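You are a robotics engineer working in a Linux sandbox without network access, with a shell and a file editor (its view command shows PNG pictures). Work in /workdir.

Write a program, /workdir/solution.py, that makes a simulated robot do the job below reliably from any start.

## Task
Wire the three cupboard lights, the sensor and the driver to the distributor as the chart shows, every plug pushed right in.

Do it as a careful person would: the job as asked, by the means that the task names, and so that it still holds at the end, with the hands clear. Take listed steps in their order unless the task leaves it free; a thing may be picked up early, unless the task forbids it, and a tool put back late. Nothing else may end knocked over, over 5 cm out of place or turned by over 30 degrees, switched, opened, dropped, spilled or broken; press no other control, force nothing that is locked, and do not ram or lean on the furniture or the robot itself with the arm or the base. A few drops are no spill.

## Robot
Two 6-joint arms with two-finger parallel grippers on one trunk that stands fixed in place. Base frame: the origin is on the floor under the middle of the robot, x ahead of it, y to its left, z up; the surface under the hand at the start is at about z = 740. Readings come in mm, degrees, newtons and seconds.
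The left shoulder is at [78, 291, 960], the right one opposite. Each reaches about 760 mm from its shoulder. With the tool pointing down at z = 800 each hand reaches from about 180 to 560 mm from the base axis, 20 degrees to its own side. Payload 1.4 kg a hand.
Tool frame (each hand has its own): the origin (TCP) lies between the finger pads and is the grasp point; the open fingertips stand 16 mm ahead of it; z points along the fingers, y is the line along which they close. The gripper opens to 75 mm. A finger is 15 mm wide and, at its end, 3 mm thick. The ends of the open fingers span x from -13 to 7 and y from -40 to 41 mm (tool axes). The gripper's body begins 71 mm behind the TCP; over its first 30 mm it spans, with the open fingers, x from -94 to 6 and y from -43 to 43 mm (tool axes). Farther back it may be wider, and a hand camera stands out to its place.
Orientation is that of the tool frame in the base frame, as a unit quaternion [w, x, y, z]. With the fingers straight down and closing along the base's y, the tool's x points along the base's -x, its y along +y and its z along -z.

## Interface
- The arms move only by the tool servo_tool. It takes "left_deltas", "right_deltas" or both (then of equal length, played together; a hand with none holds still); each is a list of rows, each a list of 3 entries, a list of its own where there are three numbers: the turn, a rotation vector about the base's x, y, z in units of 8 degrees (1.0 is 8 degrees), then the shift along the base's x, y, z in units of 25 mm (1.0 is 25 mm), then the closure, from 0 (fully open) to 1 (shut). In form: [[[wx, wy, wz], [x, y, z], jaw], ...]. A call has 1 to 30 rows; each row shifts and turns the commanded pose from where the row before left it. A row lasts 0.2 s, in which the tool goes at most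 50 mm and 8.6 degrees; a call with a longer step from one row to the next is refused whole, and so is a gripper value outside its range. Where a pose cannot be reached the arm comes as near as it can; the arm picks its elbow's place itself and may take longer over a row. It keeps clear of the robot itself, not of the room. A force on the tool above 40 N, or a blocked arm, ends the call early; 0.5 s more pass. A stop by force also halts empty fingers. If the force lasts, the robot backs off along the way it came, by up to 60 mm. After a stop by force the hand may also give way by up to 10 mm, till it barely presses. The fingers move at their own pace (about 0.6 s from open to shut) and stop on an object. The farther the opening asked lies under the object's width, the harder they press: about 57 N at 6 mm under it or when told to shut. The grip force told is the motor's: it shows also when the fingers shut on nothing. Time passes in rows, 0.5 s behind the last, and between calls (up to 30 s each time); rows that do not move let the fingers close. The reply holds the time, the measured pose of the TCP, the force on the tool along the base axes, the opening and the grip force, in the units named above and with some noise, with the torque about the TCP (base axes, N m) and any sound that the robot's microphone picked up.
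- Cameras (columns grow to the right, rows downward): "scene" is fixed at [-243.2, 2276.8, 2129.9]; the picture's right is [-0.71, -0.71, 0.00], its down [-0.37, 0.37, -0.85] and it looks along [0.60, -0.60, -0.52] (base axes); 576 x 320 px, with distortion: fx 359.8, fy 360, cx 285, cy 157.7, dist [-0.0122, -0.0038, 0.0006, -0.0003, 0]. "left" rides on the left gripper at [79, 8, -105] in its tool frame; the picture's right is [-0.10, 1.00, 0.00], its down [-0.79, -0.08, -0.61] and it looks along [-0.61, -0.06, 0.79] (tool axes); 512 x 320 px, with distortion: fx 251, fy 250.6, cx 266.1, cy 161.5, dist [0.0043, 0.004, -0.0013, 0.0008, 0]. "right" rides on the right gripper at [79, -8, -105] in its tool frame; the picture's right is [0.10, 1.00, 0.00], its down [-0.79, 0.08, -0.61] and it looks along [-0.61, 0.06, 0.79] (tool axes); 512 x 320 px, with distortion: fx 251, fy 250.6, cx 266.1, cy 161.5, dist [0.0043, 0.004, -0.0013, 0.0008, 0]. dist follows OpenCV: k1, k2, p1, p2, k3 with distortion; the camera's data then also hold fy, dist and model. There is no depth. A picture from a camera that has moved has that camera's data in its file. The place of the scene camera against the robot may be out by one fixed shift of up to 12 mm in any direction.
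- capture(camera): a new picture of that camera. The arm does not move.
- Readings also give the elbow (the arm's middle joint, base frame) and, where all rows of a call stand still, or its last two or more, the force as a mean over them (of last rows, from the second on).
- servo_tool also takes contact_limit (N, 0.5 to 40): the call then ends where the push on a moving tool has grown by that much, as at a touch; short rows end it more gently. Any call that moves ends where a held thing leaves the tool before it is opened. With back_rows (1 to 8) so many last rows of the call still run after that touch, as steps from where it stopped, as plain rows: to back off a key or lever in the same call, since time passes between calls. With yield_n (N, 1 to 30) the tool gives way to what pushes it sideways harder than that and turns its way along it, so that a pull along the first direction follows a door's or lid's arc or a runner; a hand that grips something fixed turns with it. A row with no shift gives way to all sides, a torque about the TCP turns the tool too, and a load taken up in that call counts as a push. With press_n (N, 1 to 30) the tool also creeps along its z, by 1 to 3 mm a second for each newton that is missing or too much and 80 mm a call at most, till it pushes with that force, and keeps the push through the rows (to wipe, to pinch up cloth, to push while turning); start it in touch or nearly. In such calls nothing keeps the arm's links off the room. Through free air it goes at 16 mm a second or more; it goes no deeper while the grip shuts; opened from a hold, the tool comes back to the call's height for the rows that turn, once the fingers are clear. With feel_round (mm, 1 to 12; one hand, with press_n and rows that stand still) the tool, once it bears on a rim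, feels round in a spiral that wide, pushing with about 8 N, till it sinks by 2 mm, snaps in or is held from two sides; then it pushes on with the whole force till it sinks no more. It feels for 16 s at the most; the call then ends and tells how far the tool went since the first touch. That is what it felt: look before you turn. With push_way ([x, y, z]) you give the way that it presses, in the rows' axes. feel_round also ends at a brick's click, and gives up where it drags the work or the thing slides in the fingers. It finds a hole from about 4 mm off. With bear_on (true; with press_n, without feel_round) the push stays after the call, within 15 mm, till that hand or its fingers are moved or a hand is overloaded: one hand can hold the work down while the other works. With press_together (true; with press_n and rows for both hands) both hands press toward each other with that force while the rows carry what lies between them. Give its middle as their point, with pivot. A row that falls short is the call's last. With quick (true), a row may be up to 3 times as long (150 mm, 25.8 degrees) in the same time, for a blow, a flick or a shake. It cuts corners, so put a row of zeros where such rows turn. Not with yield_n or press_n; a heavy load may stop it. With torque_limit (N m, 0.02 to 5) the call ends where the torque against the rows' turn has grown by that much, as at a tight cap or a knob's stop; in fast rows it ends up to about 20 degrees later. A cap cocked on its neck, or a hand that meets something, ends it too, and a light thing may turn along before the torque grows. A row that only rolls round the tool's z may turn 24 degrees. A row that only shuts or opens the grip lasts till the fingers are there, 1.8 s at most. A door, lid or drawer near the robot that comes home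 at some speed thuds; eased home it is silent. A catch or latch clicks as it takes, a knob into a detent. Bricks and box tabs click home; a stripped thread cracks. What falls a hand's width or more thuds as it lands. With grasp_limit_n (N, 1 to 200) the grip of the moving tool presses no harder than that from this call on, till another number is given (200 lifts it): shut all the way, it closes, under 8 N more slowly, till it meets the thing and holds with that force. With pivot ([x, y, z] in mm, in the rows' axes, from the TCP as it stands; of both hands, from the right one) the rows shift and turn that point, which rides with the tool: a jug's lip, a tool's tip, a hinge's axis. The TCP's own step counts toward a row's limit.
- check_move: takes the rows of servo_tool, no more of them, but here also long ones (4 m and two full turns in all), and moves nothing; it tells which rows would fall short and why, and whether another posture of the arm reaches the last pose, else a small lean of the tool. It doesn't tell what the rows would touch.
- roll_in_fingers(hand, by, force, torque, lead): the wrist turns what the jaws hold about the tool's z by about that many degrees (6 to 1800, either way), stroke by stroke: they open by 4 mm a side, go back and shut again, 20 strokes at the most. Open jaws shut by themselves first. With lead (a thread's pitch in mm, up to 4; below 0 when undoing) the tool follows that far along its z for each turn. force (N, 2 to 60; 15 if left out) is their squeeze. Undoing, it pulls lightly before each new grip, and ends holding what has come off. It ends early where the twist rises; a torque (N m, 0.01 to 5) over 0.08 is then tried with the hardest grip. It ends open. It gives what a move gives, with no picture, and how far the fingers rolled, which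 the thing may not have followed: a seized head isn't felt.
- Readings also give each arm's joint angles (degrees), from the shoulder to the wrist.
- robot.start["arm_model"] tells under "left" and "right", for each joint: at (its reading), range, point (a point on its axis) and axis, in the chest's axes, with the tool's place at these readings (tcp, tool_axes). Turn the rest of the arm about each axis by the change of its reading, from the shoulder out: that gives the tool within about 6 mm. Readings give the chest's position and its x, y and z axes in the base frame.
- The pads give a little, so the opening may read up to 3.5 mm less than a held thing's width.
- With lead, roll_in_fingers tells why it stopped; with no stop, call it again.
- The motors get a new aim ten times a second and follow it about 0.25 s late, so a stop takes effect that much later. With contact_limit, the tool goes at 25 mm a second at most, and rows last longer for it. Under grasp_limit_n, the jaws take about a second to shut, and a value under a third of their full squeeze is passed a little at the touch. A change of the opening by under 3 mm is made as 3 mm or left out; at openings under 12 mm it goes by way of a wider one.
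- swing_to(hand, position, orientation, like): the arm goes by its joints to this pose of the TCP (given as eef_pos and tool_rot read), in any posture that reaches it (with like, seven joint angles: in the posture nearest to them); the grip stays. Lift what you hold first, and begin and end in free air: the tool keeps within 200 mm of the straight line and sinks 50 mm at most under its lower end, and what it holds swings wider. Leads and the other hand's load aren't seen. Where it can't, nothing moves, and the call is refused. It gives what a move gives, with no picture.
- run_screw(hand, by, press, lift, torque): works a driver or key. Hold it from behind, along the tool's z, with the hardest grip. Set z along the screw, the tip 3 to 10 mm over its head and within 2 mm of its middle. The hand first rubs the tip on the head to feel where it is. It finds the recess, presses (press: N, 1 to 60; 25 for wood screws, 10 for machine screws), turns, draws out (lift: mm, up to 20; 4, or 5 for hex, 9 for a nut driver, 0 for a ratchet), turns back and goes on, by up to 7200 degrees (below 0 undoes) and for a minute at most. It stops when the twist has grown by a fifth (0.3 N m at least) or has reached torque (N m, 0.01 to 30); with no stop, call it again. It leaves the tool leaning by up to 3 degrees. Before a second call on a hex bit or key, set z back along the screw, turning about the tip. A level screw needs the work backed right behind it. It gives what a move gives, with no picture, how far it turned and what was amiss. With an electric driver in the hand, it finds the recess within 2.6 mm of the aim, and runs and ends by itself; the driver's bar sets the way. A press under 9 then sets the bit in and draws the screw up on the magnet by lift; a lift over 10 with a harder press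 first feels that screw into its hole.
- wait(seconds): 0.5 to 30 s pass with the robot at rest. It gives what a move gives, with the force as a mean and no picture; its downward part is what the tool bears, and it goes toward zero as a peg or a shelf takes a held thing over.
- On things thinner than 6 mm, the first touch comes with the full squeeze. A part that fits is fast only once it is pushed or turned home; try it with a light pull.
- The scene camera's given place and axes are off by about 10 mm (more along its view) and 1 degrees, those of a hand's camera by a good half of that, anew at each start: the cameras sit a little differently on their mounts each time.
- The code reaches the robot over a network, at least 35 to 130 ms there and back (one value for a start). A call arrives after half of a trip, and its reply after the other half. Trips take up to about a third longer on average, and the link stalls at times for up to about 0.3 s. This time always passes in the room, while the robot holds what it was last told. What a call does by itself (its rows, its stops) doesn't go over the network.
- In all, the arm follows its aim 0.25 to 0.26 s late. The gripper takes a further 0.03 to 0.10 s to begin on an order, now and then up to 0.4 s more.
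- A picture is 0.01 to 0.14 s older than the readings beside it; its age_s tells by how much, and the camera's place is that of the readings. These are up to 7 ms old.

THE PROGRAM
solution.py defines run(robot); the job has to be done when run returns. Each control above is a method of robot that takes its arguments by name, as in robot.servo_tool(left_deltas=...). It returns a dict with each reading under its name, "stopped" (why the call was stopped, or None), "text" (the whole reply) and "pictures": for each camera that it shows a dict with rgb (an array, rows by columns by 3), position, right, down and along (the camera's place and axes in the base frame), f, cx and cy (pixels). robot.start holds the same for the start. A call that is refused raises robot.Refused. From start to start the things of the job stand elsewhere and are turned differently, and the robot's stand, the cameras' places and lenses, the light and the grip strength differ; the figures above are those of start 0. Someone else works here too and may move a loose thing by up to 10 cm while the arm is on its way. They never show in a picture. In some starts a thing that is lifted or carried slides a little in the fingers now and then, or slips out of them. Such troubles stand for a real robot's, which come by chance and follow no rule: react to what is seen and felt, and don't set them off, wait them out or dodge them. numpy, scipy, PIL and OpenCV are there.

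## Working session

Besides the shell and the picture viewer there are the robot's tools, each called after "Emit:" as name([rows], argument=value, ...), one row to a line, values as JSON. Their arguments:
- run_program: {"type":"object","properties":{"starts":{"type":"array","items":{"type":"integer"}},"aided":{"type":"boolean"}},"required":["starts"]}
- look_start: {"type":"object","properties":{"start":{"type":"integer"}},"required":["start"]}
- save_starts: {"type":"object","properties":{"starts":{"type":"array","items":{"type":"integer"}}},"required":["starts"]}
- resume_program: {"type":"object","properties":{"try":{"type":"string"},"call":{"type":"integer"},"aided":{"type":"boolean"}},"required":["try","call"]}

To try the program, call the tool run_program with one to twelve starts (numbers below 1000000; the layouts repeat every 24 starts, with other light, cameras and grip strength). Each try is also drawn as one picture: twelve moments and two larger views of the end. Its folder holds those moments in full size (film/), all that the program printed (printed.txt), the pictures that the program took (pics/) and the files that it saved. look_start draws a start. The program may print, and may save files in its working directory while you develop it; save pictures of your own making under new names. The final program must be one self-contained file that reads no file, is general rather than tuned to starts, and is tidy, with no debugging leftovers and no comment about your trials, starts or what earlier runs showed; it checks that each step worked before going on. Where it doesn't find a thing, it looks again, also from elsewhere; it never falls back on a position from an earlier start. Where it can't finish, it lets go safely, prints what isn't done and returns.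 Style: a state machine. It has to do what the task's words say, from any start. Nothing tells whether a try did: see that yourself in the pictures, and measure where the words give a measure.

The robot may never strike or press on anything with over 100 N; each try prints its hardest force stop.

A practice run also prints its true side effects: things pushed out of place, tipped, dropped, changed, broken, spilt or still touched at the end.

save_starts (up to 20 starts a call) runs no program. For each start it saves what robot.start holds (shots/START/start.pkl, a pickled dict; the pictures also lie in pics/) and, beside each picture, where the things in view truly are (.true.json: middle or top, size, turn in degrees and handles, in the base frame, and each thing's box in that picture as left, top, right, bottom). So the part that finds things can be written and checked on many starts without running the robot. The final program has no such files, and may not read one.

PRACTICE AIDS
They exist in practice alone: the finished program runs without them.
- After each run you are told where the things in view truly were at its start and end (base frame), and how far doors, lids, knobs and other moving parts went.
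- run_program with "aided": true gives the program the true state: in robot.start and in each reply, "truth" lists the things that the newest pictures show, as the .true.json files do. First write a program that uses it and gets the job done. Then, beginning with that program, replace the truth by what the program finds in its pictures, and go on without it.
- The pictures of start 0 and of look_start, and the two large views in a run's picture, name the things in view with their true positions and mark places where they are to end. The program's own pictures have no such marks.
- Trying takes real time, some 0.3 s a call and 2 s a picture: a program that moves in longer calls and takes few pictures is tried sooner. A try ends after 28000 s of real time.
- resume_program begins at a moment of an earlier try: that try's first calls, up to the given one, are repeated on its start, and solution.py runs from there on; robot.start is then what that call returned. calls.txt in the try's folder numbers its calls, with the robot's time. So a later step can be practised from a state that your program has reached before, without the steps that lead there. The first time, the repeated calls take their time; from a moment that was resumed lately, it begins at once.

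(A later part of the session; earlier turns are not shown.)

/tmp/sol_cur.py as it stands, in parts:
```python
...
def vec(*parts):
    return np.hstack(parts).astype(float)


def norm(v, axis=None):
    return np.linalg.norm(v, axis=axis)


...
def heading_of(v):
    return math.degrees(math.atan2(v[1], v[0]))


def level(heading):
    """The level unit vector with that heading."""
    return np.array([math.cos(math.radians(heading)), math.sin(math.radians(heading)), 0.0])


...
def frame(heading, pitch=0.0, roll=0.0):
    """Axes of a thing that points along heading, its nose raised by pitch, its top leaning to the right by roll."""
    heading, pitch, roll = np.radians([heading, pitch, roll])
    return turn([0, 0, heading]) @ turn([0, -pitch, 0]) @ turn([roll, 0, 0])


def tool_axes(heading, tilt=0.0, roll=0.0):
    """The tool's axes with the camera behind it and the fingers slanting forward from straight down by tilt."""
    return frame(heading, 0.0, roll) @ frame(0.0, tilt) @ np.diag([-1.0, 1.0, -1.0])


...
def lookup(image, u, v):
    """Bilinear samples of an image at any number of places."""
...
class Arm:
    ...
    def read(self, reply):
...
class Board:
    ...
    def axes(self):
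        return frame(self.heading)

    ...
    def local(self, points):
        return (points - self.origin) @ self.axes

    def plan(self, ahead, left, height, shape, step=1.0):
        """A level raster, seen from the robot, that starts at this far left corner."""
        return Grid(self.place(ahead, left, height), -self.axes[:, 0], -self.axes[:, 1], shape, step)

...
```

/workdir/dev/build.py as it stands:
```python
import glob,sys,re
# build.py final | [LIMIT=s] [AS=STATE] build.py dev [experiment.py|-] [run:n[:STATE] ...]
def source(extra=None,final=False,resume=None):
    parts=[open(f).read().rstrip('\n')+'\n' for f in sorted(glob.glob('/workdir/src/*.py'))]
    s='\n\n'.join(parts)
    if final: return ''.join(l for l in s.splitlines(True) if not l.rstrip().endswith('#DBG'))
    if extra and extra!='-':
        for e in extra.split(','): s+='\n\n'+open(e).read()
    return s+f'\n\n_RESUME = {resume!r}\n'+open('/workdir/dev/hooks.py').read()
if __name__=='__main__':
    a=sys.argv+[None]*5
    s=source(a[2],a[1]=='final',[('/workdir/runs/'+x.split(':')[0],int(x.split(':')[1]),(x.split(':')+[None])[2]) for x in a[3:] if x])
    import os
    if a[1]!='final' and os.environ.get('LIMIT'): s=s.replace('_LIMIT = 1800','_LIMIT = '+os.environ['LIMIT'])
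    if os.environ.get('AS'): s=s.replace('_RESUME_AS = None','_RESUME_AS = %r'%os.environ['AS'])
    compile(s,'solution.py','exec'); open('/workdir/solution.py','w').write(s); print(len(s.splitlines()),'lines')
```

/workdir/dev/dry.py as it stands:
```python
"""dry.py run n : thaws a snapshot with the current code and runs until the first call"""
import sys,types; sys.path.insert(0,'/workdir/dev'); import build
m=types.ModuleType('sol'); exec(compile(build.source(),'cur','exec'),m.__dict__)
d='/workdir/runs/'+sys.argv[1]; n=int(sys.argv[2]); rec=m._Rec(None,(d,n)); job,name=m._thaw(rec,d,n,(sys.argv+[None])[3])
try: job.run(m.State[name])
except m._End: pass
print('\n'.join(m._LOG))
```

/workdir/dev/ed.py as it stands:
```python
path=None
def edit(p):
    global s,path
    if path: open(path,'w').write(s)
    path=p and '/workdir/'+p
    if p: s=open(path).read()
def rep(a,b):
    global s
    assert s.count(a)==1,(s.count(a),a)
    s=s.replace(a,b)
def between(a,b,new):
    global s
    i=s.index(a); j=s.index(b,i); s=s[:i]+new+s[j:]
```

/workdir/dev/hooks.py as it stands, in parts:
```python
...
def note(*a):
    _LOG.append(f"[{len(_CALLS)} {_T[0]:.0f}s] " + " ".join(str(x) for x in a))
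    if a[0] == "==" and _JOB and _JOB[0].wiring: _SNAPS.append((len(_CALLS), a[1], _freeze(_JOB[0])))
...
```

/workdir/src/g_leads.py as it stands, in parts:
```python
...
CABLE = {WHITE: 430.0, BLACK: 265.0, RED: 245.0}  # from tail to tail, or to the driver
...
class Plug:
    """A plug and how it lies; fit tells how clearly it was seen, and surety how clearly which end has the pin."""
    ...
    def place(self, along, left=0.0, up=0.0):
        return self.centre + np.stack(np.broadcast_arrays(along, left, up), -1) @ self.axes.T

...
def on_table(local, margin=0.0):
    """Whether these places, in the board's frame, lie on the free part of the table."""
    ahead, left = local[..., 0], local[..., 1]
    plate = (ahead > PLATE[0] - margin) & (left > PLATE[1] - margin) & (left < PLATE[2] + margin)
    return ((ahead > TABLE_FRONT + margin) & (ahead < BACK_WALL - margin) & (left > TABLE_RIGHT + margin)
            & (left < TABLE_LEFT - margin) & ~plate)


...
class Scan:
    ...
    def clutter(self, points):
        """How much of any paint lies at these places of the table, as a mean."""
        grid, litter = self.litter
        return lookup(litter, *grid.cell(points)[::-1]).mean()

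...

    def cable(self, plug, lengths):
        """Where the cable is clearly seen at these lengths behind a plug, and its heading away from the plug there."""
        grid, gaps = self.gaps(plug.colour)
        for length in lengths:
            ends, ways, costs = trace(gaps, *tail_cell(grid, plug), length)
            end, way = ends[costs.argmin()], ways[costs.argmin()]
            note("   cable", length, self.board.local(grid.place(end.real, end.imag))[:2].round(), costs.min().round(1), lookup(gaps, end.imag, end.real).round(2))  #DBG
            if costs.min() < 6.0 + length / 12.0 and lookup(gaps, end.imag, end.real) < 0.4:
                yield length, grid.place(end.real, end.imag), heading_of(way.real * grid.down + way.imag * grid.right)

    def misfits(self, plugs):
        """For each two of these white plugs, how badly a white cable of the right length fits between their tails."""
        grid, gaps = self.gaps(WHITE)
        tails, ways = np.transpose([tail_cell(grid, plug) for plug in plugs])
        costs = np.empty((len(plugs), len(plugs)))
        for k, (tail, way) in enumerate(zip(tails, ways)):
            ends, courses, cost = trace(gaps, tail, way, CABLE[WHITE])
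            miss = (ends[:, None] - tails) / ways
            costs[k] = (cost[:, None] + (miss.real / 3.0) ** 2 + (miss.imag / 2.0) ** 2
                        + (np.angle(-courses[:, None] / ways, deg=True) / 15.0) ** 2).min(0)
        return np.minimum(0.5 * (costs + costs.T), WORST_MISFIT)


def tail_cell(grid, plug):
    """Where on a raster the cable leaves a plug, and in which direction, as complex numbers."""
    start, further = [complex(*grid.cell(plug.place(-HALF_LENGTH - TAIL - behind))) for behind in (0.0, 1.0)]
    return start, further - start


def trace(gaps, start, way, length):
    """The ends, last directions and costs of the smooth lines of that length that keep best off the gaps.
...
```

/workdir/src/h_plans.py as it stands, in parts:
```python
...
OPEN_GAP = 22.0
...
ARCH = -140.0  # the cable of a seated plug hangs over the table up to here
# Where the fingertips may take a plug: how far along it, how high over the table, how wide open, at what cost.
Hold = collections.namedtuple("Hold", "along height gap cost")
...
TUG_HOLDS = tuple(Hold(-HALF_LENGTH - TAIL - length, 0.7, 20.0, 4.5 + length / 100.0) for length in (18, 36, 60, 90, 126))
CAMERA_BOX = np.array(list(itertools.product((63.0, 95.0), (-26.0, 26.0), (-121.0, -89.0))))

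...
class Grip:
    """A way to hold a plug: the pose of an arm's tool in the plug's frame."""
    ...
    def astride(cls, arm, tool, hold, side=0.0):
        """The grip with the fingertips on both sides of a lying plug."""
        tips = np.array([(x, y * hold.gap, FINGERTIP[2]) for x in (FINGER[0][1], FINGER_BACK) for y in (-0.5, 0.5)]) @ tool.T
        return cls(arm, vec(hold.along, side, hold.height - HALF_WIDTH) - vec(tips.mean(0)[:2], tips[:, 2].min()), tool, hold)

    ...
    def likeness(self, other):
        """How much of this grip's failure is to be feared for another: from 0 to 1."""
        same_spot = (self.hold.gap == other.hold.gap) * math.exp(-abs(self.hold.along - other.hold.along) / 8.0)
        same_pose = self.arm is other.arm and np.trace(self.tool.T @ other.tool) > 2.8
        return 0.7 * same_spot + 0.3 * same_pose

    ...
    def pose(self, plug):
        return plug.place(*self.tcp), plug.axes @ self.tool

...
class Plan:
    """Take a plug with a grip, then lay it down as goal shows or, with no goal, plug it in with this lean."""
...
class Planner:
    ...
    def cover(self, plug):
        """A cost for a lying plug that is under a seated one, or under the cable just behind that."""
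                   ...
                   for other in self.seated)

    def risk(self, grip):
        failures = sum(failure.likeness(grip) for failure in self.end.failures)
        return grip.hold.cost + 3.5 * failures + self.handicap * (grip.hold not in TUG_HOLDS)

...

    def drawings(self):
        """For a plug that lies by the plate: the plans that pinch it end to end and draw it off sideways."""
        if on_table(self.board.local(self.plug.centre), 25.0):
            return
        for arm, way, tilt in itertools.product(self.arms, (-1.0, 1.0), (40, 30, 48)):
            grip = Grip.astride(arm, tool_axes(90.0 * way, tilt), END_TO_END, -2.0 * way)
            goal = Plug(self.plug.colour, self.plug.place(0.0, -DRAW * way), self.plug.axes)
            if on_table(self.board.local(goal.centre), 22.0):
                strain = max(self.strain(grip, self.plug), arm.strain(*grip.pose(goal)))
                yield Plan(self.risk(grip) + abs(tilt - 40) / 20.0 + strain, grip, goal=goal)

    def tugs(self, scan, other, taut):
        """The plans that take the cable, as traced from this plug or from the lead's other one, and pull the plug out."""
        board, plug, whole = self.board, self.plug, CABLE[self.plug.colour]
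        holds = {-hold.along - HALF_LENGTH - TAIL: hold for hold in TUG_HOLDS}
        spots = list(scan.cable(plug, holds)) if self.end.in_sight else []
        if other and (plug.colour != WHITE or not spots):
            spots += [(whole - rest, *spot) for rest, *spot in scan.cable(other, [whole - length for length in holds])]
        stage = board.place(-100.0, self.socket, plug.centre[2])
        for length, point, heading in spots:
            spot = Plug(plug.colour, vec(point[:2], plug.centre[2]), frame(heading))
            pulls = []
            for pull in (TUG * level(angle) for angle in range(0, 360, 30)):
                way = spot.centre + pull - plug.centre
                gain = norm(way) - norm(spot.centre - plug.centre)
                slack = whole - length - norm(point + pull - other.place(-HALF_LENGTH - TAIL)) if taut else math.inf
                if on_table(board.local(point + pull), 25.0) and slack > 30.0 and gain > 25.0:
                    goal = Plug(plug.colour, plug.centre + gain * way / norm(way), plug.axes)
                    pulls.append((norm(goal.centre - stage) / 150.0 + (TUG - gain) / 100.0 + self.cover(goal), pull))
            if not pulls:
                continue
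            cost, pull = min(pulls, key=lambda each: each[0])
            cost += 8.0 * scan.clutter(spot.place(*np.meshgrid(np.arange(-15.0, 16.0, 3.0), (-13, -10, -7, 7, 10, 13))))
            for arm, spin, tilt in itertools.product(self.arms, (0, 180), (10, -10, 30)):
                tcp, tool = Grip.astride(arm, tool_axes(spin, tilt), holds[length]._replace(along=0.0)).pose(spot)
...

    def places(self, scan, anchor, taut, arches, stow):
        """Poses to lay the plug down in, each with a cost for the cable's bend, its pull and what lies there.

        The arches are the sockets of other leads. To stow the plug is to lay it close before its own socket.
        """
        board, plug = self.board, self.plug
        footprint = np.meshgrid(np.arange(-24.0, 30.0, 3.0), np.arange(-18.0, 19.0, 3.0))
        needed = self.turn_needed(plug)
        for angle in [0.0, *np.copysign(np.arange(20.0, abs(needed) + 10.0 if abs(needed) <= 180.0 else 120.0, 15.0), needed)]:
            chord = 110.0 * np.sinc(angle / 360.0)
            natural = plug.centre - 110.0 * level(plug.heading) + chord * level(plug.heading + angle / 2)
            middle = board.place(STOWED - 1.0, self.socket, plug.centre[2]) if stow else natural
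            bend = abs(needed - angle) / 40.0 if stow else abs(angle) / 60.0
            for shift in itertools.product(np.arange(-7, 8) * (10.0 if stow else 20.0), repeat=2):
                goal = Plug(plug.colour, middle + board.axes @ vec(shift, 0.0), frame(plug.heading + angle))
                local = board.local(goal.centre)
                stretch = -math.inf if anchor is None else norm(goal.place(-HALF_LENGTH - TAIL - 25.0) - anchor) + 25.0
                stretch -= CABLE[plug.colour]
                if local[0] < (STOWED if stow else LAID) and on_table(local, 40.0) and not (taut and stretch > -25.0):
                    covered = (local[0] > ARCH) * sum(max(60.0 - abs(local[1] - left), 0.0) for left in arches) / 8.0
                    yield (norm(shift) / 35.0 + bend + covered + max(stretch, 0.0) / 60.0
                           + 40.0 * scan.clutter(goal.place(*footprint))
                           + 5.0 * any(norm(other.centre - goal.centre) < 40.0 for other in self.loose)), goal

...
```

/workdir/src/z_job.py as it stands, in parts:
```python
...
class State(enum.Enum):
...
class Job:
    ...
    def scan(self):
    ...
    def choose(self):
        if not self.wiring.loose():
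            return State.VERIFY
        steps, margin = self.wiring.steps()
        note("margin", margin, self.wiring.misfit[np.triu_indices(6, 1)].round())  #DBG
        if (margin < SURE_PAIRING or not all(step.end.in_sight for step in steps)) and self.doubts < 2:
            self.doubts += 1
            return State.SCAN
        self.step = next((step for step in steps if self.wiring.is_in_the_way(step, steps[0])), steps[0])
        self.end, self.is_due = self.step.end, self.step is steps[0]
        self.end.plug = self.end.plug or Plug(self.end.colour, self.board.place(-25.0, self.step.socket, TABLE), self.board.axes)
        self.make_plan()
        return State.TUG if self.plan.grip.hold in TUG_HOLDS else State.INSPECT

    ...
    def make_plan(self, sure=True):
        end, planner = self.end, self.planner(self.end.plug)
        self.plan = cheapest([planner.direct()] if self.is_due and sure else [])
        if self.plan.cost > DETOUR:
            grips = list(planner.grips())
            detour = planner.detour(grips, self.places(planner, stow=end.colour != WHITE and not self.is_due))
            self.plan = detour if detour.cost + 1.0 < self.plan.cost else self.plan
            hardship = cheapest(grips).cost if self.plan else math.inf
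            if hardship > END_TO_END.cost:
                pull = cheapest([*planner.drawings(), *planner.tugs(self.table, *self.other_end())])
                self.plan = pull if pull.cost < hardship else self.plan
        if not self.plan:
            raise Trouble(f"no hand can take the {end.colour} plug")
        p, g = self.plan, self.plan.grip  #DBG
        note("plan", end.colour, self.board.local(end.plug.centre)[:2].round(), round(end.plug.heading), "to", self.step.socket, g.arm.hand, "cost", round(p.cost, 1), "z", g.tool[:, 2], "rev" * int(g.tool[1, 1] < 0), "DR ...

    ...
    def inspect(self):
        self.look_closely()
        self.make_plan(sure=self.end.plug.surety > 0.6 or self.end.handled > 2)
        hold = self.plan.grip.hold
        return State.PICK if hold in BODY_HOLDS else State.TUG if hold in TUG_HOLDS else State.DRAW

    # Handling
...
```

View /workdir/view/a.png

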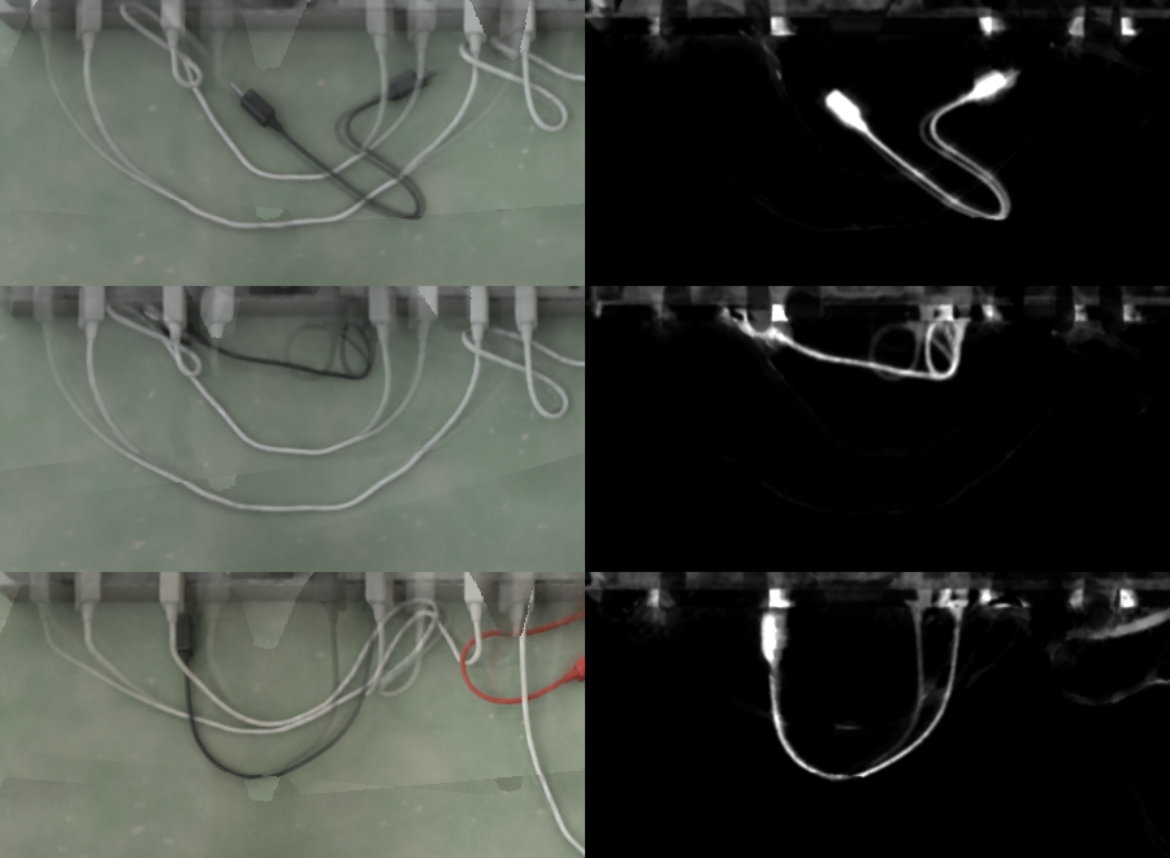

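```bash
cd /workdir && cat > /tmp/e.py <<'E'
exec(open('/workdir/dev/ed.py').read())
edit('src/g_leads.py')
between('    def cable(self, plug, lengths):','    def misfits(self, plugs):','''    def cable(self, plug):
        """Places where a plug's cable is clearly seen, each as a plug that lies there along the cable."""
        grid, gaps = self.gaps(plug.colour)
        ways = np.exp(1j * np.radians(np.arange(0.0, 180.0, 10.0)))
        cells = np.argwhere(gaps < 0.4) @ [1.0, 1j]
        if plug.colour == WHITE:
            traces = [trace(gaps, *tail_cell(grid, plug), length) for length in (18.0, 36.0, 60.0, 90.0)]
            cells = np.array([ends[costs.argmin()] for ends, _, costs in traces])
        strips = cells[:, None, None, None] + ways[:, None, None] * (np.arange(-9.0, 10.0, 3.0) + [[-6j], [0j], [6j]])
        shades = lookup(gaps, strips.imag, strips.real).mean(3)
        clarity = shades[..., ::2].min(2) - shades[..., 1]
        spots = []
        for k in (-clarity.max(1)).argsort():
            centre, way = vec(grid.place(cells[k].real, cells[k].imag)[:2], plug.centre[2]), ways[clarity[k].argmax()]
            if clarity[k].max() > 0.4 and all(norm(spot.centre - centre) > 14.0 for spot in spots):
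                spots.append(Plug(plug.colour, centre, frame(heading_of(way.real * grid.down + way.imag * grid.right)), clarity[k].max()))
        note("   cable", [(self.board.local(s.centre)[:2].round().tolist(), round(s.heading), round(float(s.fit), 1)) for s in spots])  #DBG
        return spots

''')
edit('src/h_plans.py')
between('# Where the fingertips may take a plug','CAMERA_BOX =','''# Where the fingertips may take a plug: to do what, how far along it, how high over the table, how wide open, at what cost.
Hold = collections.namedtuple("Hold", "action along height gap cost")
BODY_HOLDS = (Hold("PICK", -3.0, 3.0, OPEN_GAP, 0.0), Hold("PICK", -7.0, 4.8, OPEN_GAP, 0.6), Hold("PICK", 2.0, 4.8, OPEN_GAP, 0.8))
END_TO_END = Hold("DRAW", 0.0, 4.9, 36.0, 4.5)  # pinches the corners of a plug that has no room at its sides
BY_THE_CABLE = Hold("TUG", 0.0, 0.7, 20.0, 4.5)
DRAW, TUG = 32.0, 70.0  # how far a plug is drawn out by its corners, and how far its cable is pulled
''')
rep('same_spot = (self.hold.gap == other.hold.gap)','same_spot = (self.hold.action == other.hold.action)')
rep('self.handicap * (grip.hold not in TUG_HOLDS)','self.handicap * (grip.hold.action != "TUG")')
between('    def drawings(self):','    def places(self, scan','''    def drawings(self):
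        """The plans that pinch the plug end to end and draw it off sideways."""
        for arm, way, tilt in itertools.product(self.arms, (-1.0, 1.0), (40, 30, 48)):
            grip = Grip.astride(arm, tool_axes(90.0 * way, tilt), END_TO_END, -2.0 * way)
            goal = Plug(self.plug.colour, self.plug.place(0.0, -DRAW * way), self.plug.axes)
            if on_table(self.board.local(goal.centre), 22.0):
                strain = max(self.strain(grip, self.plug), arm.strain(*grip.pose(goal)))
                yield Plan(self.risk(grip) + abs(tilt - 40) / 20.0 + strain + self.cover(goal), grip, goal=goal)

    def tugs(self, scan, other, taut):
        """The plans that take the cable where it is clearly seen and pull the plug out by it."""
        board, plug = self.board, self.plug
        stage = board.place(-100.0, self.socket, plug.centre[2])
        for spot in scan.cable(plug) if self.end.in_sight or plug.colour != WHITE else []:
            length, pulls = norm(spot.centre - plug.centre), []
            for pull in (TUG * level(angle) for angle in range(0, 360, 30)):
                way = spot.centre + pull - plug.centre
                gain = norm(way) - length
                slack = CABLE[plug.colour] - length - norm(spot.centre + pull - other.centre) if taut else math.inf
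                if on_table(board.local(spot.centre + pull), 25.0) and slack > 0.0 and gain > 25.0:
                    goal = Plug(plug.colour, plug.centre + gain * way / norm(way), plug.axes)
                    pulls.append((norm(goal.centre - stage) / 150.0 + (TUG - gain) / 100.0 + self.cover(goal), pull))
            if not pulls or length > 150.0:
                continue
            cost, pull = min(pulls, key=lambda each: each[0])
            cost += length / 100.0 + 1.0 - spot.fit
            cost += 8.0 * scan.clutter(spot.place(*np.meshgrid(np.arange(-15.0, 16.0, 3.0), (-13, -10, -7, 7, 10, 13))))
            for arm, spin, tilt in itertools.product(self.arms, (0, 180), (10, -10, 30)):
                tcp, tool = Grip.astride(arm, tool_axes(spin, tilt), BY_THE_CABLE).pose(spot)
                grip = Grip(arm, (tcp - plug.centre) @ plug.axes, plug.axes.T @ tool, BY_THE_CABLE._replace(along=-length))
                goal = Plug(plug.colour, plug.centre + pull, plug.axes)
                yield Plan(self.risk(grip) + cost + max(self.strain(grip, plug), arm.strain(*grip.pose(goal))), grip, goal=goal)

''')
edit('src/z_job.py')
rep('return State.TUG if self.plan.grip.hold in TUG_HOLDS else State.INSPECT','return State.TUG if self.plan.grip.hold.action == "TUG" else State.INSPECT')
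rep('''        hold = self.plan.grip.hold
        return State.PICK if hold in BODY_HOLDS else State.TUG if hold in TUG_HOLDS else State.DRAW
''','''        return State[self.plan.grip.hold.action]
''')
rep('"DRAWING" * (g.hold is END_TO_END)','g.hold.action')
edit(None)
E
python3 /tmp/e.py; grep -n "TUG_HOLDS\|Hold(" src/*.py dev/hooks.py; cat dev/hooks.py | sed -n 1,200p
```

```text
src/h_plans.py:10:BODY_HOLDS = (Hold("PICK", -3.0, 3.0, OPEN_GAP, 0.0), Hold("PICK", -7.0, 4.8, OPEN_GAP, 0.6), Hold("PICK", 2.0, 4.8, OPEN_GAP, 0.8))
src/h_plans.py:11:END_TO_END = Hold("DRAW", 0.0, 4.9, 36.0, 4.5)  # pinches the corners of a plug that has no room at its sides
src/h_plans.py:12:BY_THE_CABLE = Hold("TUG", 0.0, 0.7, 20.0, 4.5)
dev/hooks.py:37:            return {"class": lambda: globals()[p[1]], "view": lambda: view(*p[1:]), "arm": lambda: arms[p[1]], "rig": lambda: job.rig, "hold": lambda: holds.get(p[1], TUG_HOLDS[0]),
# ---- development hooks ----
import pickle as _pk, time as _tm, traceback as _tb, glob as _gl, os as _os
_LOG = []; _CALLS = []; _T = [0.0]; _T0 = [0.0]; _LIMIT = 1800; _RESUME_AS = None
def note(*a):
    _LOG.append(f"[{len(_CALLS)} {_T[0]:.0f}s] " + " ".join(str(x) for x in a))
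    if a[0] == "==" and _JOB and _JOB[0].wiring: _SNAPS.append((len(_CALLS), a[1], _freeze(_JOB[0])))
import io as _io
_SNAPS = []
def _long(m): return m if len(m) > 15 else vec(m[:14], 0, 0, m[14], 0, 0)
def _freeze(job):
    class P(_pk.Pickler):
        def persistent_id(s, o):
            if isinstance(o, type) and globals().get(o.__name__) is o: return ("class", o.__name__)
            if isinstance(o, View): return ("view", o.call, o.arm.hand)
            if isinstance(o, Arm): return ("arm", o.hand)
            if isinstance(o, Scan): return ("scan", [(v.call, v.arm.hand) for v in o.views])
            if isinstance(o, Hold): return ("hold", o.along)
            if o is job.rig: return ("rig",)
    f = _io.BytesIO(); P(f).dump(job.__dict__)
    return dict(job=f.getvalue(), arms={a.hand: _pk.dumps({k: x for k, x in a.__dict__.items() if k != "chain"}) for a in job.arms}, parked=[a.hand for a in job.rig.parked], board=(job.board.origin, job.board.heading))
def _thaw(rec, folder, n, name=None):
    """the job as it was at the beginning of a state in an earlier try"""
    n, name, snap = next(x for x in _pk.load(open(f"{folder}/snaps.pkl", "rb")) if x[0] == n and name in (None, x[1]))
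    job = Job(rec); arms = {a.hand: a for a in job.arms}; first = {v.arm.hand: v for v in job.views}
    for h, a in arms.items(): a.__dict__.update(_pk.loads(snap["arms"][h])); a.model = _long(a.model)
    job.rig.parked = {arms[h] for h in snap["parked"]}; old = _pk.load(open(f"{folder}/views.pkl", "rb"))["views"]
    _CALLS[:] = rec._old[:n]; _T[0] = _T0[0] = [c[2]["t"] for c in _CALLS if not isinstance(c[2], str) and "t" in c[2]][-1]
    for k in old:
        if k <= n:
            v = _OLD[k] = _VIEWS[k] = View.__new__(View); v.__dict__.update(old[k]); v.arm = arms[v.__dict__.pop("hand")]; v.rgb = v.log = v._open = None
    def view(k, hand):
        if not k: return first[hand]
        v = _VIEWS[k]; v.rgb = cv2.imread(_CALLS[k - 1][2]["pictures"][hand]["file"])[:, :, ::-1].copy(); v.log = np.log(v.rgb.astype(np.float32) + 10); return v
    holds = {h.along: h for g in globals().values() for h in (g if type(g) is tuple else [g]) if isinstance(h, Hold)}
    class U(_pk.Unpickler):
        def persistent_load(s, p):
            return {"class": lambda: globals()[p[1]], "view": lambda: view(*p[1:]), "arm": lambda: arms[p[1]], "rig": lambda: job.rig, "hold": lambda: holds.get(p[1], TUG_HOLDS[0]),
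                    "scan": lambda: Scan([view(*k) for k in p[1]], Board(*snap["board"]))}[p[0]]()
    job.__dict__.update(U(_io.BytesIO(snap["job"])).load())
    job.views = []
    for end in job.wiring.ends: end.__dict__ = {**End(end.colour).__dict__, **end.__dict__}
    for end in job.wiring.ends: end.failures = end.failures if isinstance(end.failures, list) else []
    return job, name
def _history(folder):
    """start and calls of an earlier try, each picture with the name of its file"""
    start, calls = _pk.load(open(f"{folder}/calls.pkl", "rb"))
    files = sorted([f for f in _gl.glob(f"{folder}/pics/*.png") if not _os.path.basename(f).startswith("000_")], key=lambda f: int(_os.path.basename(f).split("_")[0]))
    own = [p for c in calls if not isinstance(c[2], str) for p in c[2]["pictures"].values() if "file" not in p]
    for p, f in zip(own, files[len(files) - len(own):]):
        p["file"] = f
    return start, calls
class _End(BaseException):
    pass
class _Rec:
    def __init__(s, r, resume=None):
        s._r = r; s._old = []
        s.Refused = r.Refused if r else type("Refused", (Exception,), {})
        if resume:
            s.start, s._old = _history(resume[0]); s._old = s._old[:resume[1]]
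        else:
            s.start = r.start
    def __getattr__(s, n):
        def f(**k):
            if len(_CALLS) < len(s._old):
                name, kw, c = s._old[len(_CALLS)]
                if name != n or set(kw) != set(k):
                    note("DIVERGED", name, list(kw), n, list(k)); print(_LOG[-1]); raise _End()
                _CALLS.append((name, kw, c))
                if isinstance(c, str): raise s.Refused(c)
                _T0[0] = c.get("t", _T0[0])
                r = dict(c); r["pictures"] = {h: dict(p, rgb=cv2.imread(p["file"])[:, :, ::-1].copy()) for h, p in c["pictures"].items()}
            elif s._r is None or _T[0] > _T0[0] + _LIMIT:
                raise _End()
            else:
                try:
                    r = getattr(s._r, n)(**k)
                except s._r.Refused as e:
                    _CALLS.append((n, k, str(e))); raise
                c = dict(r); c["pictures"] = {h: {a: b for a, b in p.items() if a != "rgb"} for h, p in r.get("pictures", {}).items()}
                _CALLS.append((n, k, c))
            _T[0] = r.get("t", _T[0])
            if r.get("stopped"): note("  stopped:", r["stopped"][:110])
            return r
        return f
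import weakref as _wr, resource as _rs
_VIEWS = _wr.WeakValueDictionary(); _JOB = []; _OLD = {}; _META = {}
def _meta(v): return dict({n: x for n, x in v.__dict__.items() if n not in ("rgb", "log", "_open", "arm")}, hand=v.arm.hand)
def _view_del(v):
    if _META is not None and v.__dict__.get("call") and "arm" in v.__dict__: _META[v.call] = _meta(v)
View.__del__ = _view_del
_vi = View.__init__
def _view_init(self, *a):
    _vi(self, *a); self.call = len(_CALLS); _VIEWS[len(_CALLS)] = self
View.__init__ = _view_init
_ji = Job.__init__
def _job_init(self, *a):
    _JOB.append(self); _ji(self, *a)
Job.__init__ = _job_init
def _dump_views(path):
    job = _JOB[0]
    _pk.dump(dict(board=job.board and (job.board.origin, job.board.heading), arms={a.hand: dict(model=a.model, eye=a.eye, hand_margin=a.hand_margin) for a in job.arms},
                  views=dict(sorted({**_META, **{k: _meta(v) for k, v in list(_VIEWS.items()) if k}}.items()))), open(path, "wb"))
_run = run
def run(robot):
    np.set_printoptions(precision=2, suppress=True, linewidth=220)
    global _RESUME
    def apart(r):
        c = _pk.load(open(f"{r[0]}/calls.pkl", "rb"))[1][r[1] - 1][2]
        d = robot.start
        if "t" in c: return sum(norm(vec(c[h + "_eef_pos"]) - d[h + "_eef_pos"]) for h in HANDS) if "t" in d else 1e9
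        return min([norm(vec(p["position"]) - d["pictures"][h]["position"]) for h, p in c["pictures"].items() if h in d.get("pictures", {})] + [1e9])
    _RESUME = min(_RESUME, key=apart) if _RESUME and robot.start.get("t", 1) > 0 else None
    rec = _Rec(robot, _RESUME)
    try:
        if _RESUME:
            job, name = _thaw(rec, *_RESUME); job.run(State[_RESUME_AS or name])
        else:
            _run(rec)
    except _End:
        note("TIME LIMIT"); print("dev time limit")
    except Exception:
        note(_tb.format_exc()); print(_tb.format_exc()[-600:])
    note("cpu", _tm.process_time(), "peak MB", _rs.getrusage(_rs.RUSAGE_SELF).ru_maxrss // 1024); _dump_views("views.pkl"); _pk.dump(_SNAPS, open("snaps.pkl", "wb"))
    _pk.dump((dict(rec.start), _CALLS), open("calls.pkl", "wb")); open("log.txt", "w").write("\n".join(_LOG) + "\n")
```

```bash
cd /workdir && cat > /tmp/e.py <<'E'
exec(open('/workdir/dev/ed.py').read())
edit('dev/hooks.py')
rep('return ("hold", o.along)','return ("hold", o.along, tuple(o))')
rep('holds = {h.along: h for g in globals().values() for h in (g if type(g) is tuple else [g]) if isinstance(h, Hold)}','holds = {h.along: h for h in (*BODY_HOLDS, END_TO_END)}')
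rep('holds.get(p[1], TUG_HOLDS[0])','Hold(*p[2]) if len(p) > 2 else holds.get(p[1], BY_THE_CABLE._replace(along=p[1]))')
edit(None)
E
python3 /tmp/e.py; for a in "030_start146 533" "030_start146 715" "030_start146 745" "030_start146 763" "030_start148 580"; do python3 dev/dry.py $a CHOOSE | cut -c1-400 | grep -v margin| head -8; done
```

```text
[533 975s] == CHOOSE
[533 975s]    cable [([-83.0, 137.0], -131, 0.8), ([-57.0, 65.0], -61, 0.7), ([-93.0, 126.0], -131, 0.6), ([-102.0, 115.0], -131, 0.5), ([-111.0, 103.0], -131, 0.5), ([-2.0, -62.0], -161, 0.5), ([-136.0, 69.0], -121, 0.5), ([-50.0, 52.0], -61, 0.5), ([-73.0, 147.0], -141, 0.5), ([-76.0, 87.0], 179, 0.4), ([-0.0, 206.0], -141, 0.4), ([-123.0, 87.0], -131, 0.4), ([-146.0, 42.0], -91, 0.4), ([1.0, 45
[533 975s] plan black [-50.  42.] -64 to 80.0 left cost 5.3 z [ 0.49916693  0.02885089 -0.8660254 ]  TUG along -24 roll 0.0 goal ([-111.0, 77.0], -64)
[533 975s] == TUG
[715 1347s] == CHOOSE
[715 1347s]    cable [([-66.0, 97.0], -71, 0.7), ([-71.0, 111.0], -71, 0.7), ([-55.0, 190.0], -151, 0.7), ([-17.0, 102.0], 179, 0.7), ([-77.0, 152.0], -91, 0.7), ([-74.0, 169.0], -111, 0.6), ([-75.0, 125.0], -81, 0.6), ([-66.0, 181.0], -131, 0.6), ([4.0, -23.0], 179, 0.5), ([-3.0, -241.0], -111, 0.5), ([-60.0, 83.0], -51, 0.5), ([-25.0, 71.0], -11, 0.5), ([-26.0, 203.0], -141, 0.5), ([-45.0, 80.0]
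[715 1347s] plan black [-37. 200.] 26 to 139.0 left cost 5.7 z [-0.22459786 -0.44671669 -0.8660254 ] rev TUG along -62 roll 0.0 goal ([-97.0, 164.0], 26)
[715 1347s] == TUG
[745 1394s] == CHOOSE
[745 1394s]    cable [([-32.0, 178.0], -111, 0.8), ([-46.0, 107.0], -101, 0.7), ([-36.0, 71.0], -11, 0.7), ([-36.0, 163.0], -101, 0.7), ([-23.0, 197.0], -121, 0.7), ([-38.0, 149.0], -101, 0.6), ([-41.0, 133.0], -101, 0.6), ([-2.0, -237.0], -121, 0.6), ([-48.0, 86.0], -91, 0.6), ([-8.0, 231.0], -161, 0.5), ([6.0, 207.0], 179, 0.5), ([-16.0, 215.0], -91, 0.5), ([-31.0, 92.0], 179, 0.5), ([-22.0, 69.
[745 1394s] plan black [-6. 78.] 90 to 139.0 right cost 6.0 z [ 0.4913192  -0.09276551 -0.8660254 ]  TUG along -65 roll 0.0 goal ([-68.0, 112.0], 90)
[745 1394s] == TUG
[763 1420s] == CHOOSE
[763 1420s]    cable [([-37.0, 156.0], -101, 0.7), ([-31.0, 180.0], -111, 0.7), ([-25.0, 194.0], -121, 0.7), ([-46.0, 110.0], -101, 0.7), ([-43.0, 126.0], -111, 0.7), ([-48.0, 84.0], -81, 0.7), ([-38.0, 72.0], -21, 0.7), ([-39.0, 142.0], -101, 0.6), ([-18.0, 207.0], -111, 0.5), ([-10.0, 232.0], -121, 0.5), ([-29.0, 93.0], 179, 0.5), ([-24.0, 70.0], 179, 0.5), ([-2.0, -62.0], -161, 0.4), ([3.0, 45.
[763 1420s] plan black [-13. 204.] 173 to 139.0 left cost 5.5 z [-0.06977556 -0.15901277 -0.98480775]  TUG along -15 roll 0.0 goal ([-73.0, 168.0], 173)
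[763 1420s] == TUG
[580 1046s] == CHOOSE
[580 1046s]    cable [([-96.0, 207.0], -170, 0.8), ([-121.0, 195.0], -140, 0.8), ([-130.0, 184.0], -120, 0.7), ([-133.0, 136.0], -70, 0.7), ([-82.0, 210.0], -170, 0.7), ([-123.0, 117.0], -60, 0.6), ([-115.0, 105.0], -50, 0.6), ([-103.0, 93.0], -40, 0.6), ([-43.0, 212.0], -170, 0.5), ([-91.0, 84.0], -30, 0.5), ([-68.0, 211.0], 180, 0.5), ([-74.0, 77.0], -20, 0.5), ([1.0, 208.0], -140, 0.4), ([-137.
[580 1046s] plan black [-32. 213.] 7 to 139.0 left cost 6.0 z [ 0.49943275  0.02381023 -0.8660254 ]  TUG along -11 roll 0.0 goal ([-67.0, 152.0], 7)
[580 1046s] == TUG
```

```bash
cd /workdir && sed -i 's/if not pulls or length > 150.0:/if not pulls or not 32.0 < length < 150.0:/' src/h_plans.py && for a in "030_start146 533" "030_start146 715" "030_start146 745" "030_start146 763" "030_start148 580"; do python3 dev/dry.py $a CHOOSE | cut -c1-400 | grep plan| head -8; done; grep -n "== \|plan " runs/030_start164/log.txt | grep -n "red" | head; grep "== " runs/030_start164/log.txt | sed -n 1,40p | tr '\n' ' '
```

```text
[533 975s] plan black [-50.  42.] -64 to 80.0 right cost 5.9 z [ 0.22459786  0.44671669 -0.8660254 ]  TUG along -52 roll 0.0 goal ([-111.0, 77.0], -64)
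[715 1347s] plan black [-37. 200.] 26 to 139.0 left cost 5.7 z [-0.22459786 -0.44671669 -0.8660254 ] rev TUG along -62 roll 0.0 goal ([-97.0, 164.0], 26)
[745 1394s] plan black [-6. 78.] 90 to 139.0 right cost 6.0 z [ 0.4913192  -0.09276551 -0.8660254 ]  TUG along -65 roll 0.0 goal ([-68.0, 112.0], 90)
[763 1420s] plan black [-13. 204.] 173 to 139.0 left cost 5.8 z [ 0.01118201  0.17328777 -0.98480775]  TUG along -53 roll 0.0 goal ([-73.0, 168.0], 173)
[580 1046s] plan black [-32. 213.] 7 to 139.0 left cost 6.1 z [ 0.17225199 -0.0219759  -0.98480775]  TUG along -36 roll 0.0 goal ([-92.0, 178.0], 7)
77:287:[434 738s] plan red [-105. -231.] -126 to -80.0 right cost 2.7 z [-0.17  0.   -0.98] rev  along -3 roll 0.0 goal ([-46.0, -110.0], -46)
79:290:[436 746s] plan red [-106. -232.] -130 to -80.0 right cost 3.1 z [-0.17  0.   -0.98] rev  along -3 roll 0.0 goal ([-56.0, -110.0], -34)
142:550:[804 1412s] plan red [ -74. -118.] -89 to -80.0 left cost 0.3 z [ 0.44  0.   -0.9 ]   along -3 roll 0 goal None
144:553:[808 1423s] plan red [ -73. -119.] -90 to -80.0 left cost 0.3 z [ 0.44  0.   -0.9 ]   along -3 roll 0 goal None
149:567:[833 1460s] plan red [ -90. -127.] -90 to -80.0 left cost 3.4 z [ 0.44  0.   -0.9 ]   along -7 roll 0 goal None
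151:570:[837 1471s] plan red [ -89. -127.] -90 to -80.0 left cost 3.4 z [ 0.44  0.   -0.9 ]   along -7 roll 0 goal None
[0 0s] == SURVEY [64 89s] == CHART [68 96s] == SCAN [85 116s] == CHOOSE [85 116s] == INSPECT [89 128s] == PICK [98 142s] == LAY [102 157s] == SCAN [119 177s] == CHOOSE [119 177s] == INSPECT [123 188s] == PICK [131 200s] == GAUGE [135 212s] == INSERT [152 240s] == SCAN [169 261s] == CHOOSE [169 261s] == INSPECT [171 265s] == DRAW [179 279s] == CHOOSE [179 279s] == INSPECT [181 283s] == PICK [185 290s] == RECOVER [187 293s] == SCAN [204 315s] == CHOOSE [204 315s] == INSPECT [207 321s] == PICK [215 332s] == RECOVER [217 335s] == SCAN [234 356s] == CHOOSE [234 356s] == INSPECT [236 361s] == PICK [248 385s] == GAUGE [252 396s] == RECOVER [256 406s] == RECOVER [258 409s] == SCAN [275 434s] == CHOOSE [275 434s] == INSPECT [277 440s] == DRAW [285 457s] == CHOOSE [285 457s] == INSPECT [287 461s] == PICK 
```

```bash
cd /workdir && LIMIT=700 python3 dev/build.py dev - 030_start146:533:CHOOSE 030_start146:745:CHOOSE 030_start148:580:CHOOSE
```

```text
2389 lines
```

Emit:
resume_program(try="030_start146", call=745)

```text
start 146: the program ran to its end; ended at 1675 s after 171 calls; force stops 0; side effects: none; picture: runs/031_start146/film.png
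truly, at the start (base frame, mm): white lead middle [349.0, 94.0, 742.0]; white plug middle [393.0, 324.0, 746.0], turned -95.0 degrees; white plug middle [307.0, -138.0, 746.0], turned 74.0 degrees; white lead middle [364.0, 30.0, 743.0]; white plug middle [342.0, 264.0, 746.0], turned -79.0 degrees; white plug middle [360.0, -204.0, 746.0], turned 56.0 degrees; white lead middle [416.0, 101.0, 742.0]; white plug middle [458.0, 333.0, 746.0], turned -138.0 degrees; white plug middle [373.0, -132.0, 746.0], turned 86.0 degrees; black lead middle [441.0, 27.0, 744.0]; black plug middle [390.0, 170.0, 747.0], turned -65.0 degrees; black plug middle [471.0, -124.0, 746.0], turned -180.0 degrees; red lead middle [434.0, -286.0, 747.0]; red plug middle [350.0, -299.0, 746.0], turned 65.0 degrees; manifold leaflet middle [709.0, -260.0, 873.0], turned 90.0 degrees
truly, at the end (base frame, mm): white lead middle [372.0, 69.0, 751.0]; white plug middle [468.0, 225.0, 771.0], turned 24.0 degrees; white plug middle [468.0, -88.0, 771.0], turned 27.0 degrees; white lead middle [435.0, -162.0, 755.0]; white plug middle [468.0, -120.0, 771.0], turned -87.0 degrees; white plug middle [468.0, -295.0, 771.0], turned 23.0 degrees; white lead middle [424.0, 94.0, 753.0]; white plug middle [468.0, 141.0, 770.0], turned 27.0 degrees; white plug middle [468.0, -24.0, 771.0], turned 27.0 degrees; black lead middle [434.0, 26.0, 762.0]; black plug middle [470.0, 67.0, 771.0], turned -75.0 degrees; black plug middle [469.0, 8.0, 771.0], turned 90.0 degrees; red lead middle [405.0, -181.0, 757.0]; red plug middle [468.0, -152.0, 772.0], turned 179.0 degrees; blue rag middle [38.0, -729.0, 843.0], its own corners [[142.0, -609.0, 843.0], [-75.0, -623.0, 844.0], [-63.0, -842.0, 843.0], [155.0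, -829.0, 844.0]], 100% lying open
Done: all nine plugs are in.
```

```bash
cd /workdir && grep -v "settle\|push\|shove\|cable \[" runs/031_start146/log.txt | cut -c1-190 | head -70
```

```text
[745 1394s] == CHOOSE
[745 1394s] margin inf [69. 69. 66. 68.  6. 68. 20. 10. 69. 15. 68. 69. 56. 66. 68.]
[745 1394s] plan black [-6. 78.] 90 to 139.0 right cost 6.0 z [ 0.49 -0.09 -0.87]  TUG along -65 roll 0.0 goal ([-68.0, 112.0], 90)
[745 1394s] == TUG
[751 1406s] down [-1.38 -0.19  0.32] [-0.1 -1.3  2. ]
[752 1408s] shut [-0.58 -1.69  0.11] [ 0.22 -0.28  0.07] 1.7 [-1.7 -2.   1.9]
[755 1416s] == SCAN
[772 1437s] scan white 0 []
[772 1437s] scan black 1 [([-27.0, 218.0], 62, 0.6, 0.0)]
[772 1437s] scan red 1 [([-105.0, -220.0], 153, 1.6, 1.3)]
[772 1437s] == CHOOSE
[772 1437s] margin inf [69. 69. 66. 68.  6. 68. 20. 10. 69. 15. 68. 69. 56. 66. 68.]
[772 1437s] plan black [-27. 218.] 62 to 139.0 left cost 6.0 z [ 0.17 -0.01 -0.98] rev TUG along -45 roll 0.0 goal ([-61.0, 157.0], 62)
[772 1437s] == TUG
[777 1451s] down [ 0.97 -0.71  0.87] [-0.4 -0.8  0.5]
[779 1454s] shut [ 0.42 -0.84  0.61] [-0.37  0.09  0.5 ] 1.3 [-0.5  0.5  1.2]
[782 1461s] == SCAN
[799 1484s] scan white 0 []
[799 1484s] scan black 1 [([-64.0, 185.0], 62, 1.5, 1.2)]
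[799 1484s] scan red 1 [([-106.0, -220.0], 152, 1.6, 1.3)]
[799 1484s] == CHOOSE
[799 1484s] margin inf [69. 69. 66. 68.  6. 68. 20. 10. 69. 15. 68. 69. 56. 66. 68.]
[799 1484s] plan black [-64. 185.] 62 to 139.0 left cost 0.9 z [ 0.44  0.   -0.9 ]  PICK along -3 roll 0 goal None
[799 1484s] == INSPECT
[802 1491s] inspect [(array([-0.85, -1.21,  0.  ]), -1.0, 1.51, 1.17)]
[802 1491s] plan black [-63. 184.] 61 to 139.0 left cost 0.4 z [ 0.44  0.   -0.9 ]  PICK along -3 roll 0 goal None
[802 1491s] == PICK
[809 1501s] down [ 0.71 -0.37 -0.99] [-0.4  0.9  1.1]
[812 1505s] shut [-1.84  1.61 -0.64] [ 1.45 -0.6   0.3 ] 12.2 [-1.1  2.2  0.3]
[813 1507s] == GAUGE
[817 1514s] in hand 0.0 0.0 0.0 1.61 11.9 | -11.391653866253895 0.0 13.080632838288071 -0.8865038126061536 -0.0 0.46272128785560923 0.0 1.0 0.0 -0.46272128785560923 0.0 -0.8865038126061536
[817 1514s] == INSERT
[819 1518s] offsets []
[826 1527s] probe [0.0, 1.2] (0.0, 0)
[833 1539s]   eased [-0.21  0.6  -1.14] [-5.6  2.   2.1] 11.9 snap
[835 1542s] == SCAN
[852 1563s] scan white 0 []
[852 1563s] scan black 0 []
[852 1563s] scan red 1 [([-106.0, -220.0], 152, 1.6, 1.4)]
[852 1563s] == CHOOSE
[852 1563s] margin inf [69. 69. 66. 68.  6. 68. 20. 10. 69. 15. 68. 69. 56. 66. 68.]
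[852 1563s] plan red [-106. -220.] 152 to -80.0 right cost 2.7 z [-0.17  0.   -0.98] rev PICK along -3 roll 0.0 goal ([-80.0, -161.0], 86)
[852 1563s] == INSPECT
[854 1568s] inspect [(array([-3.35, -0.11,  0.  ]), -3.0, 2.03, 1.41)]
[854 1568s] plan red [-103. -222.] 148 to -80.0 right cost 3.0 z [-0.17  0.   -0.98] rev PICK along -3 roll 0.0 goal ([-88.0, -150.0], 98)
[854 1568s] == PICK
[859 1577s] down [ 0.78 -0.24  0.97] [0.3 0.5 1.1]
[863 1582s] shut [0.7  0.06 0.03] [-0.17 -0.16  0.05] 12.2 [ 1.2 -0.6 -0.4]
[864 1584s] == LAY
[868 1593s] == CHOOSE
[868 1593s] margin inf [69. 69. 66. 68.  6. 68. 20. 10. 69. 15. 68. 69. 56. 66. 68.]
[868 1593s] plan red [ -87. -150.] 98 to -80.0 right cost 0.3 z [ 0.44  0.   -0.9 ]  PICK along -3 roll 0 goal None
[868 1593s] == INSPECT
[870 1600s] inspect [(array([-2.47,  0.35,  0.  ]), -5.6, 1.81, 1.33)]
[870 1600s] plan red [ -87. -153.] 92 to -80.0 right cost 0.3 z [ 0.44  0.   -0.9 ]  PICK along -3 roll 0 goal None
[870 1600s] == PICK
[874 1607s] down [0.37 0.68 0.63] [-0.5  0.7  0.6]
[875 1609s] shut [0.27 0.69 0.32] [-0.16  0.1   0.13] 12.2 [-0.6 -0.7  1.9]
[876 1611s] == GAUGE
[880 1618s] in hand -10.0 1.55 1.5 1.71 12.2 | -9.297006524373565 0.0 14.0532236430537 -0.89999719199792 -0.0 0.43589569210518575 0.0 1.0 0.0 -0.43589569210518575 0.0 -0.89999719199792
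[880 1618s] == INSERT
[882 1622s] offsets [(16.0, array([-0.1,  0.1]))]
[885 1626s] probe [0.0, 1.2] (0.0, 0)
[893 1643s]   eased [ 0.25  0.17 -1.54] [-5.9 -1.7  2.6] 11.9 snap
[895 1647s] == VERIFY
[898 1653s] in socket white 297.0 -2.0 0.98
[900 1655s] in socket white 213.0 -5.0 0.87
[902 1656s] in socket black 139.0 1.0 0.87
[904 1658s] in socket black 80.0 2.0 0.84
[907 1666s] in socket white 48.0 0.5 0.97
```

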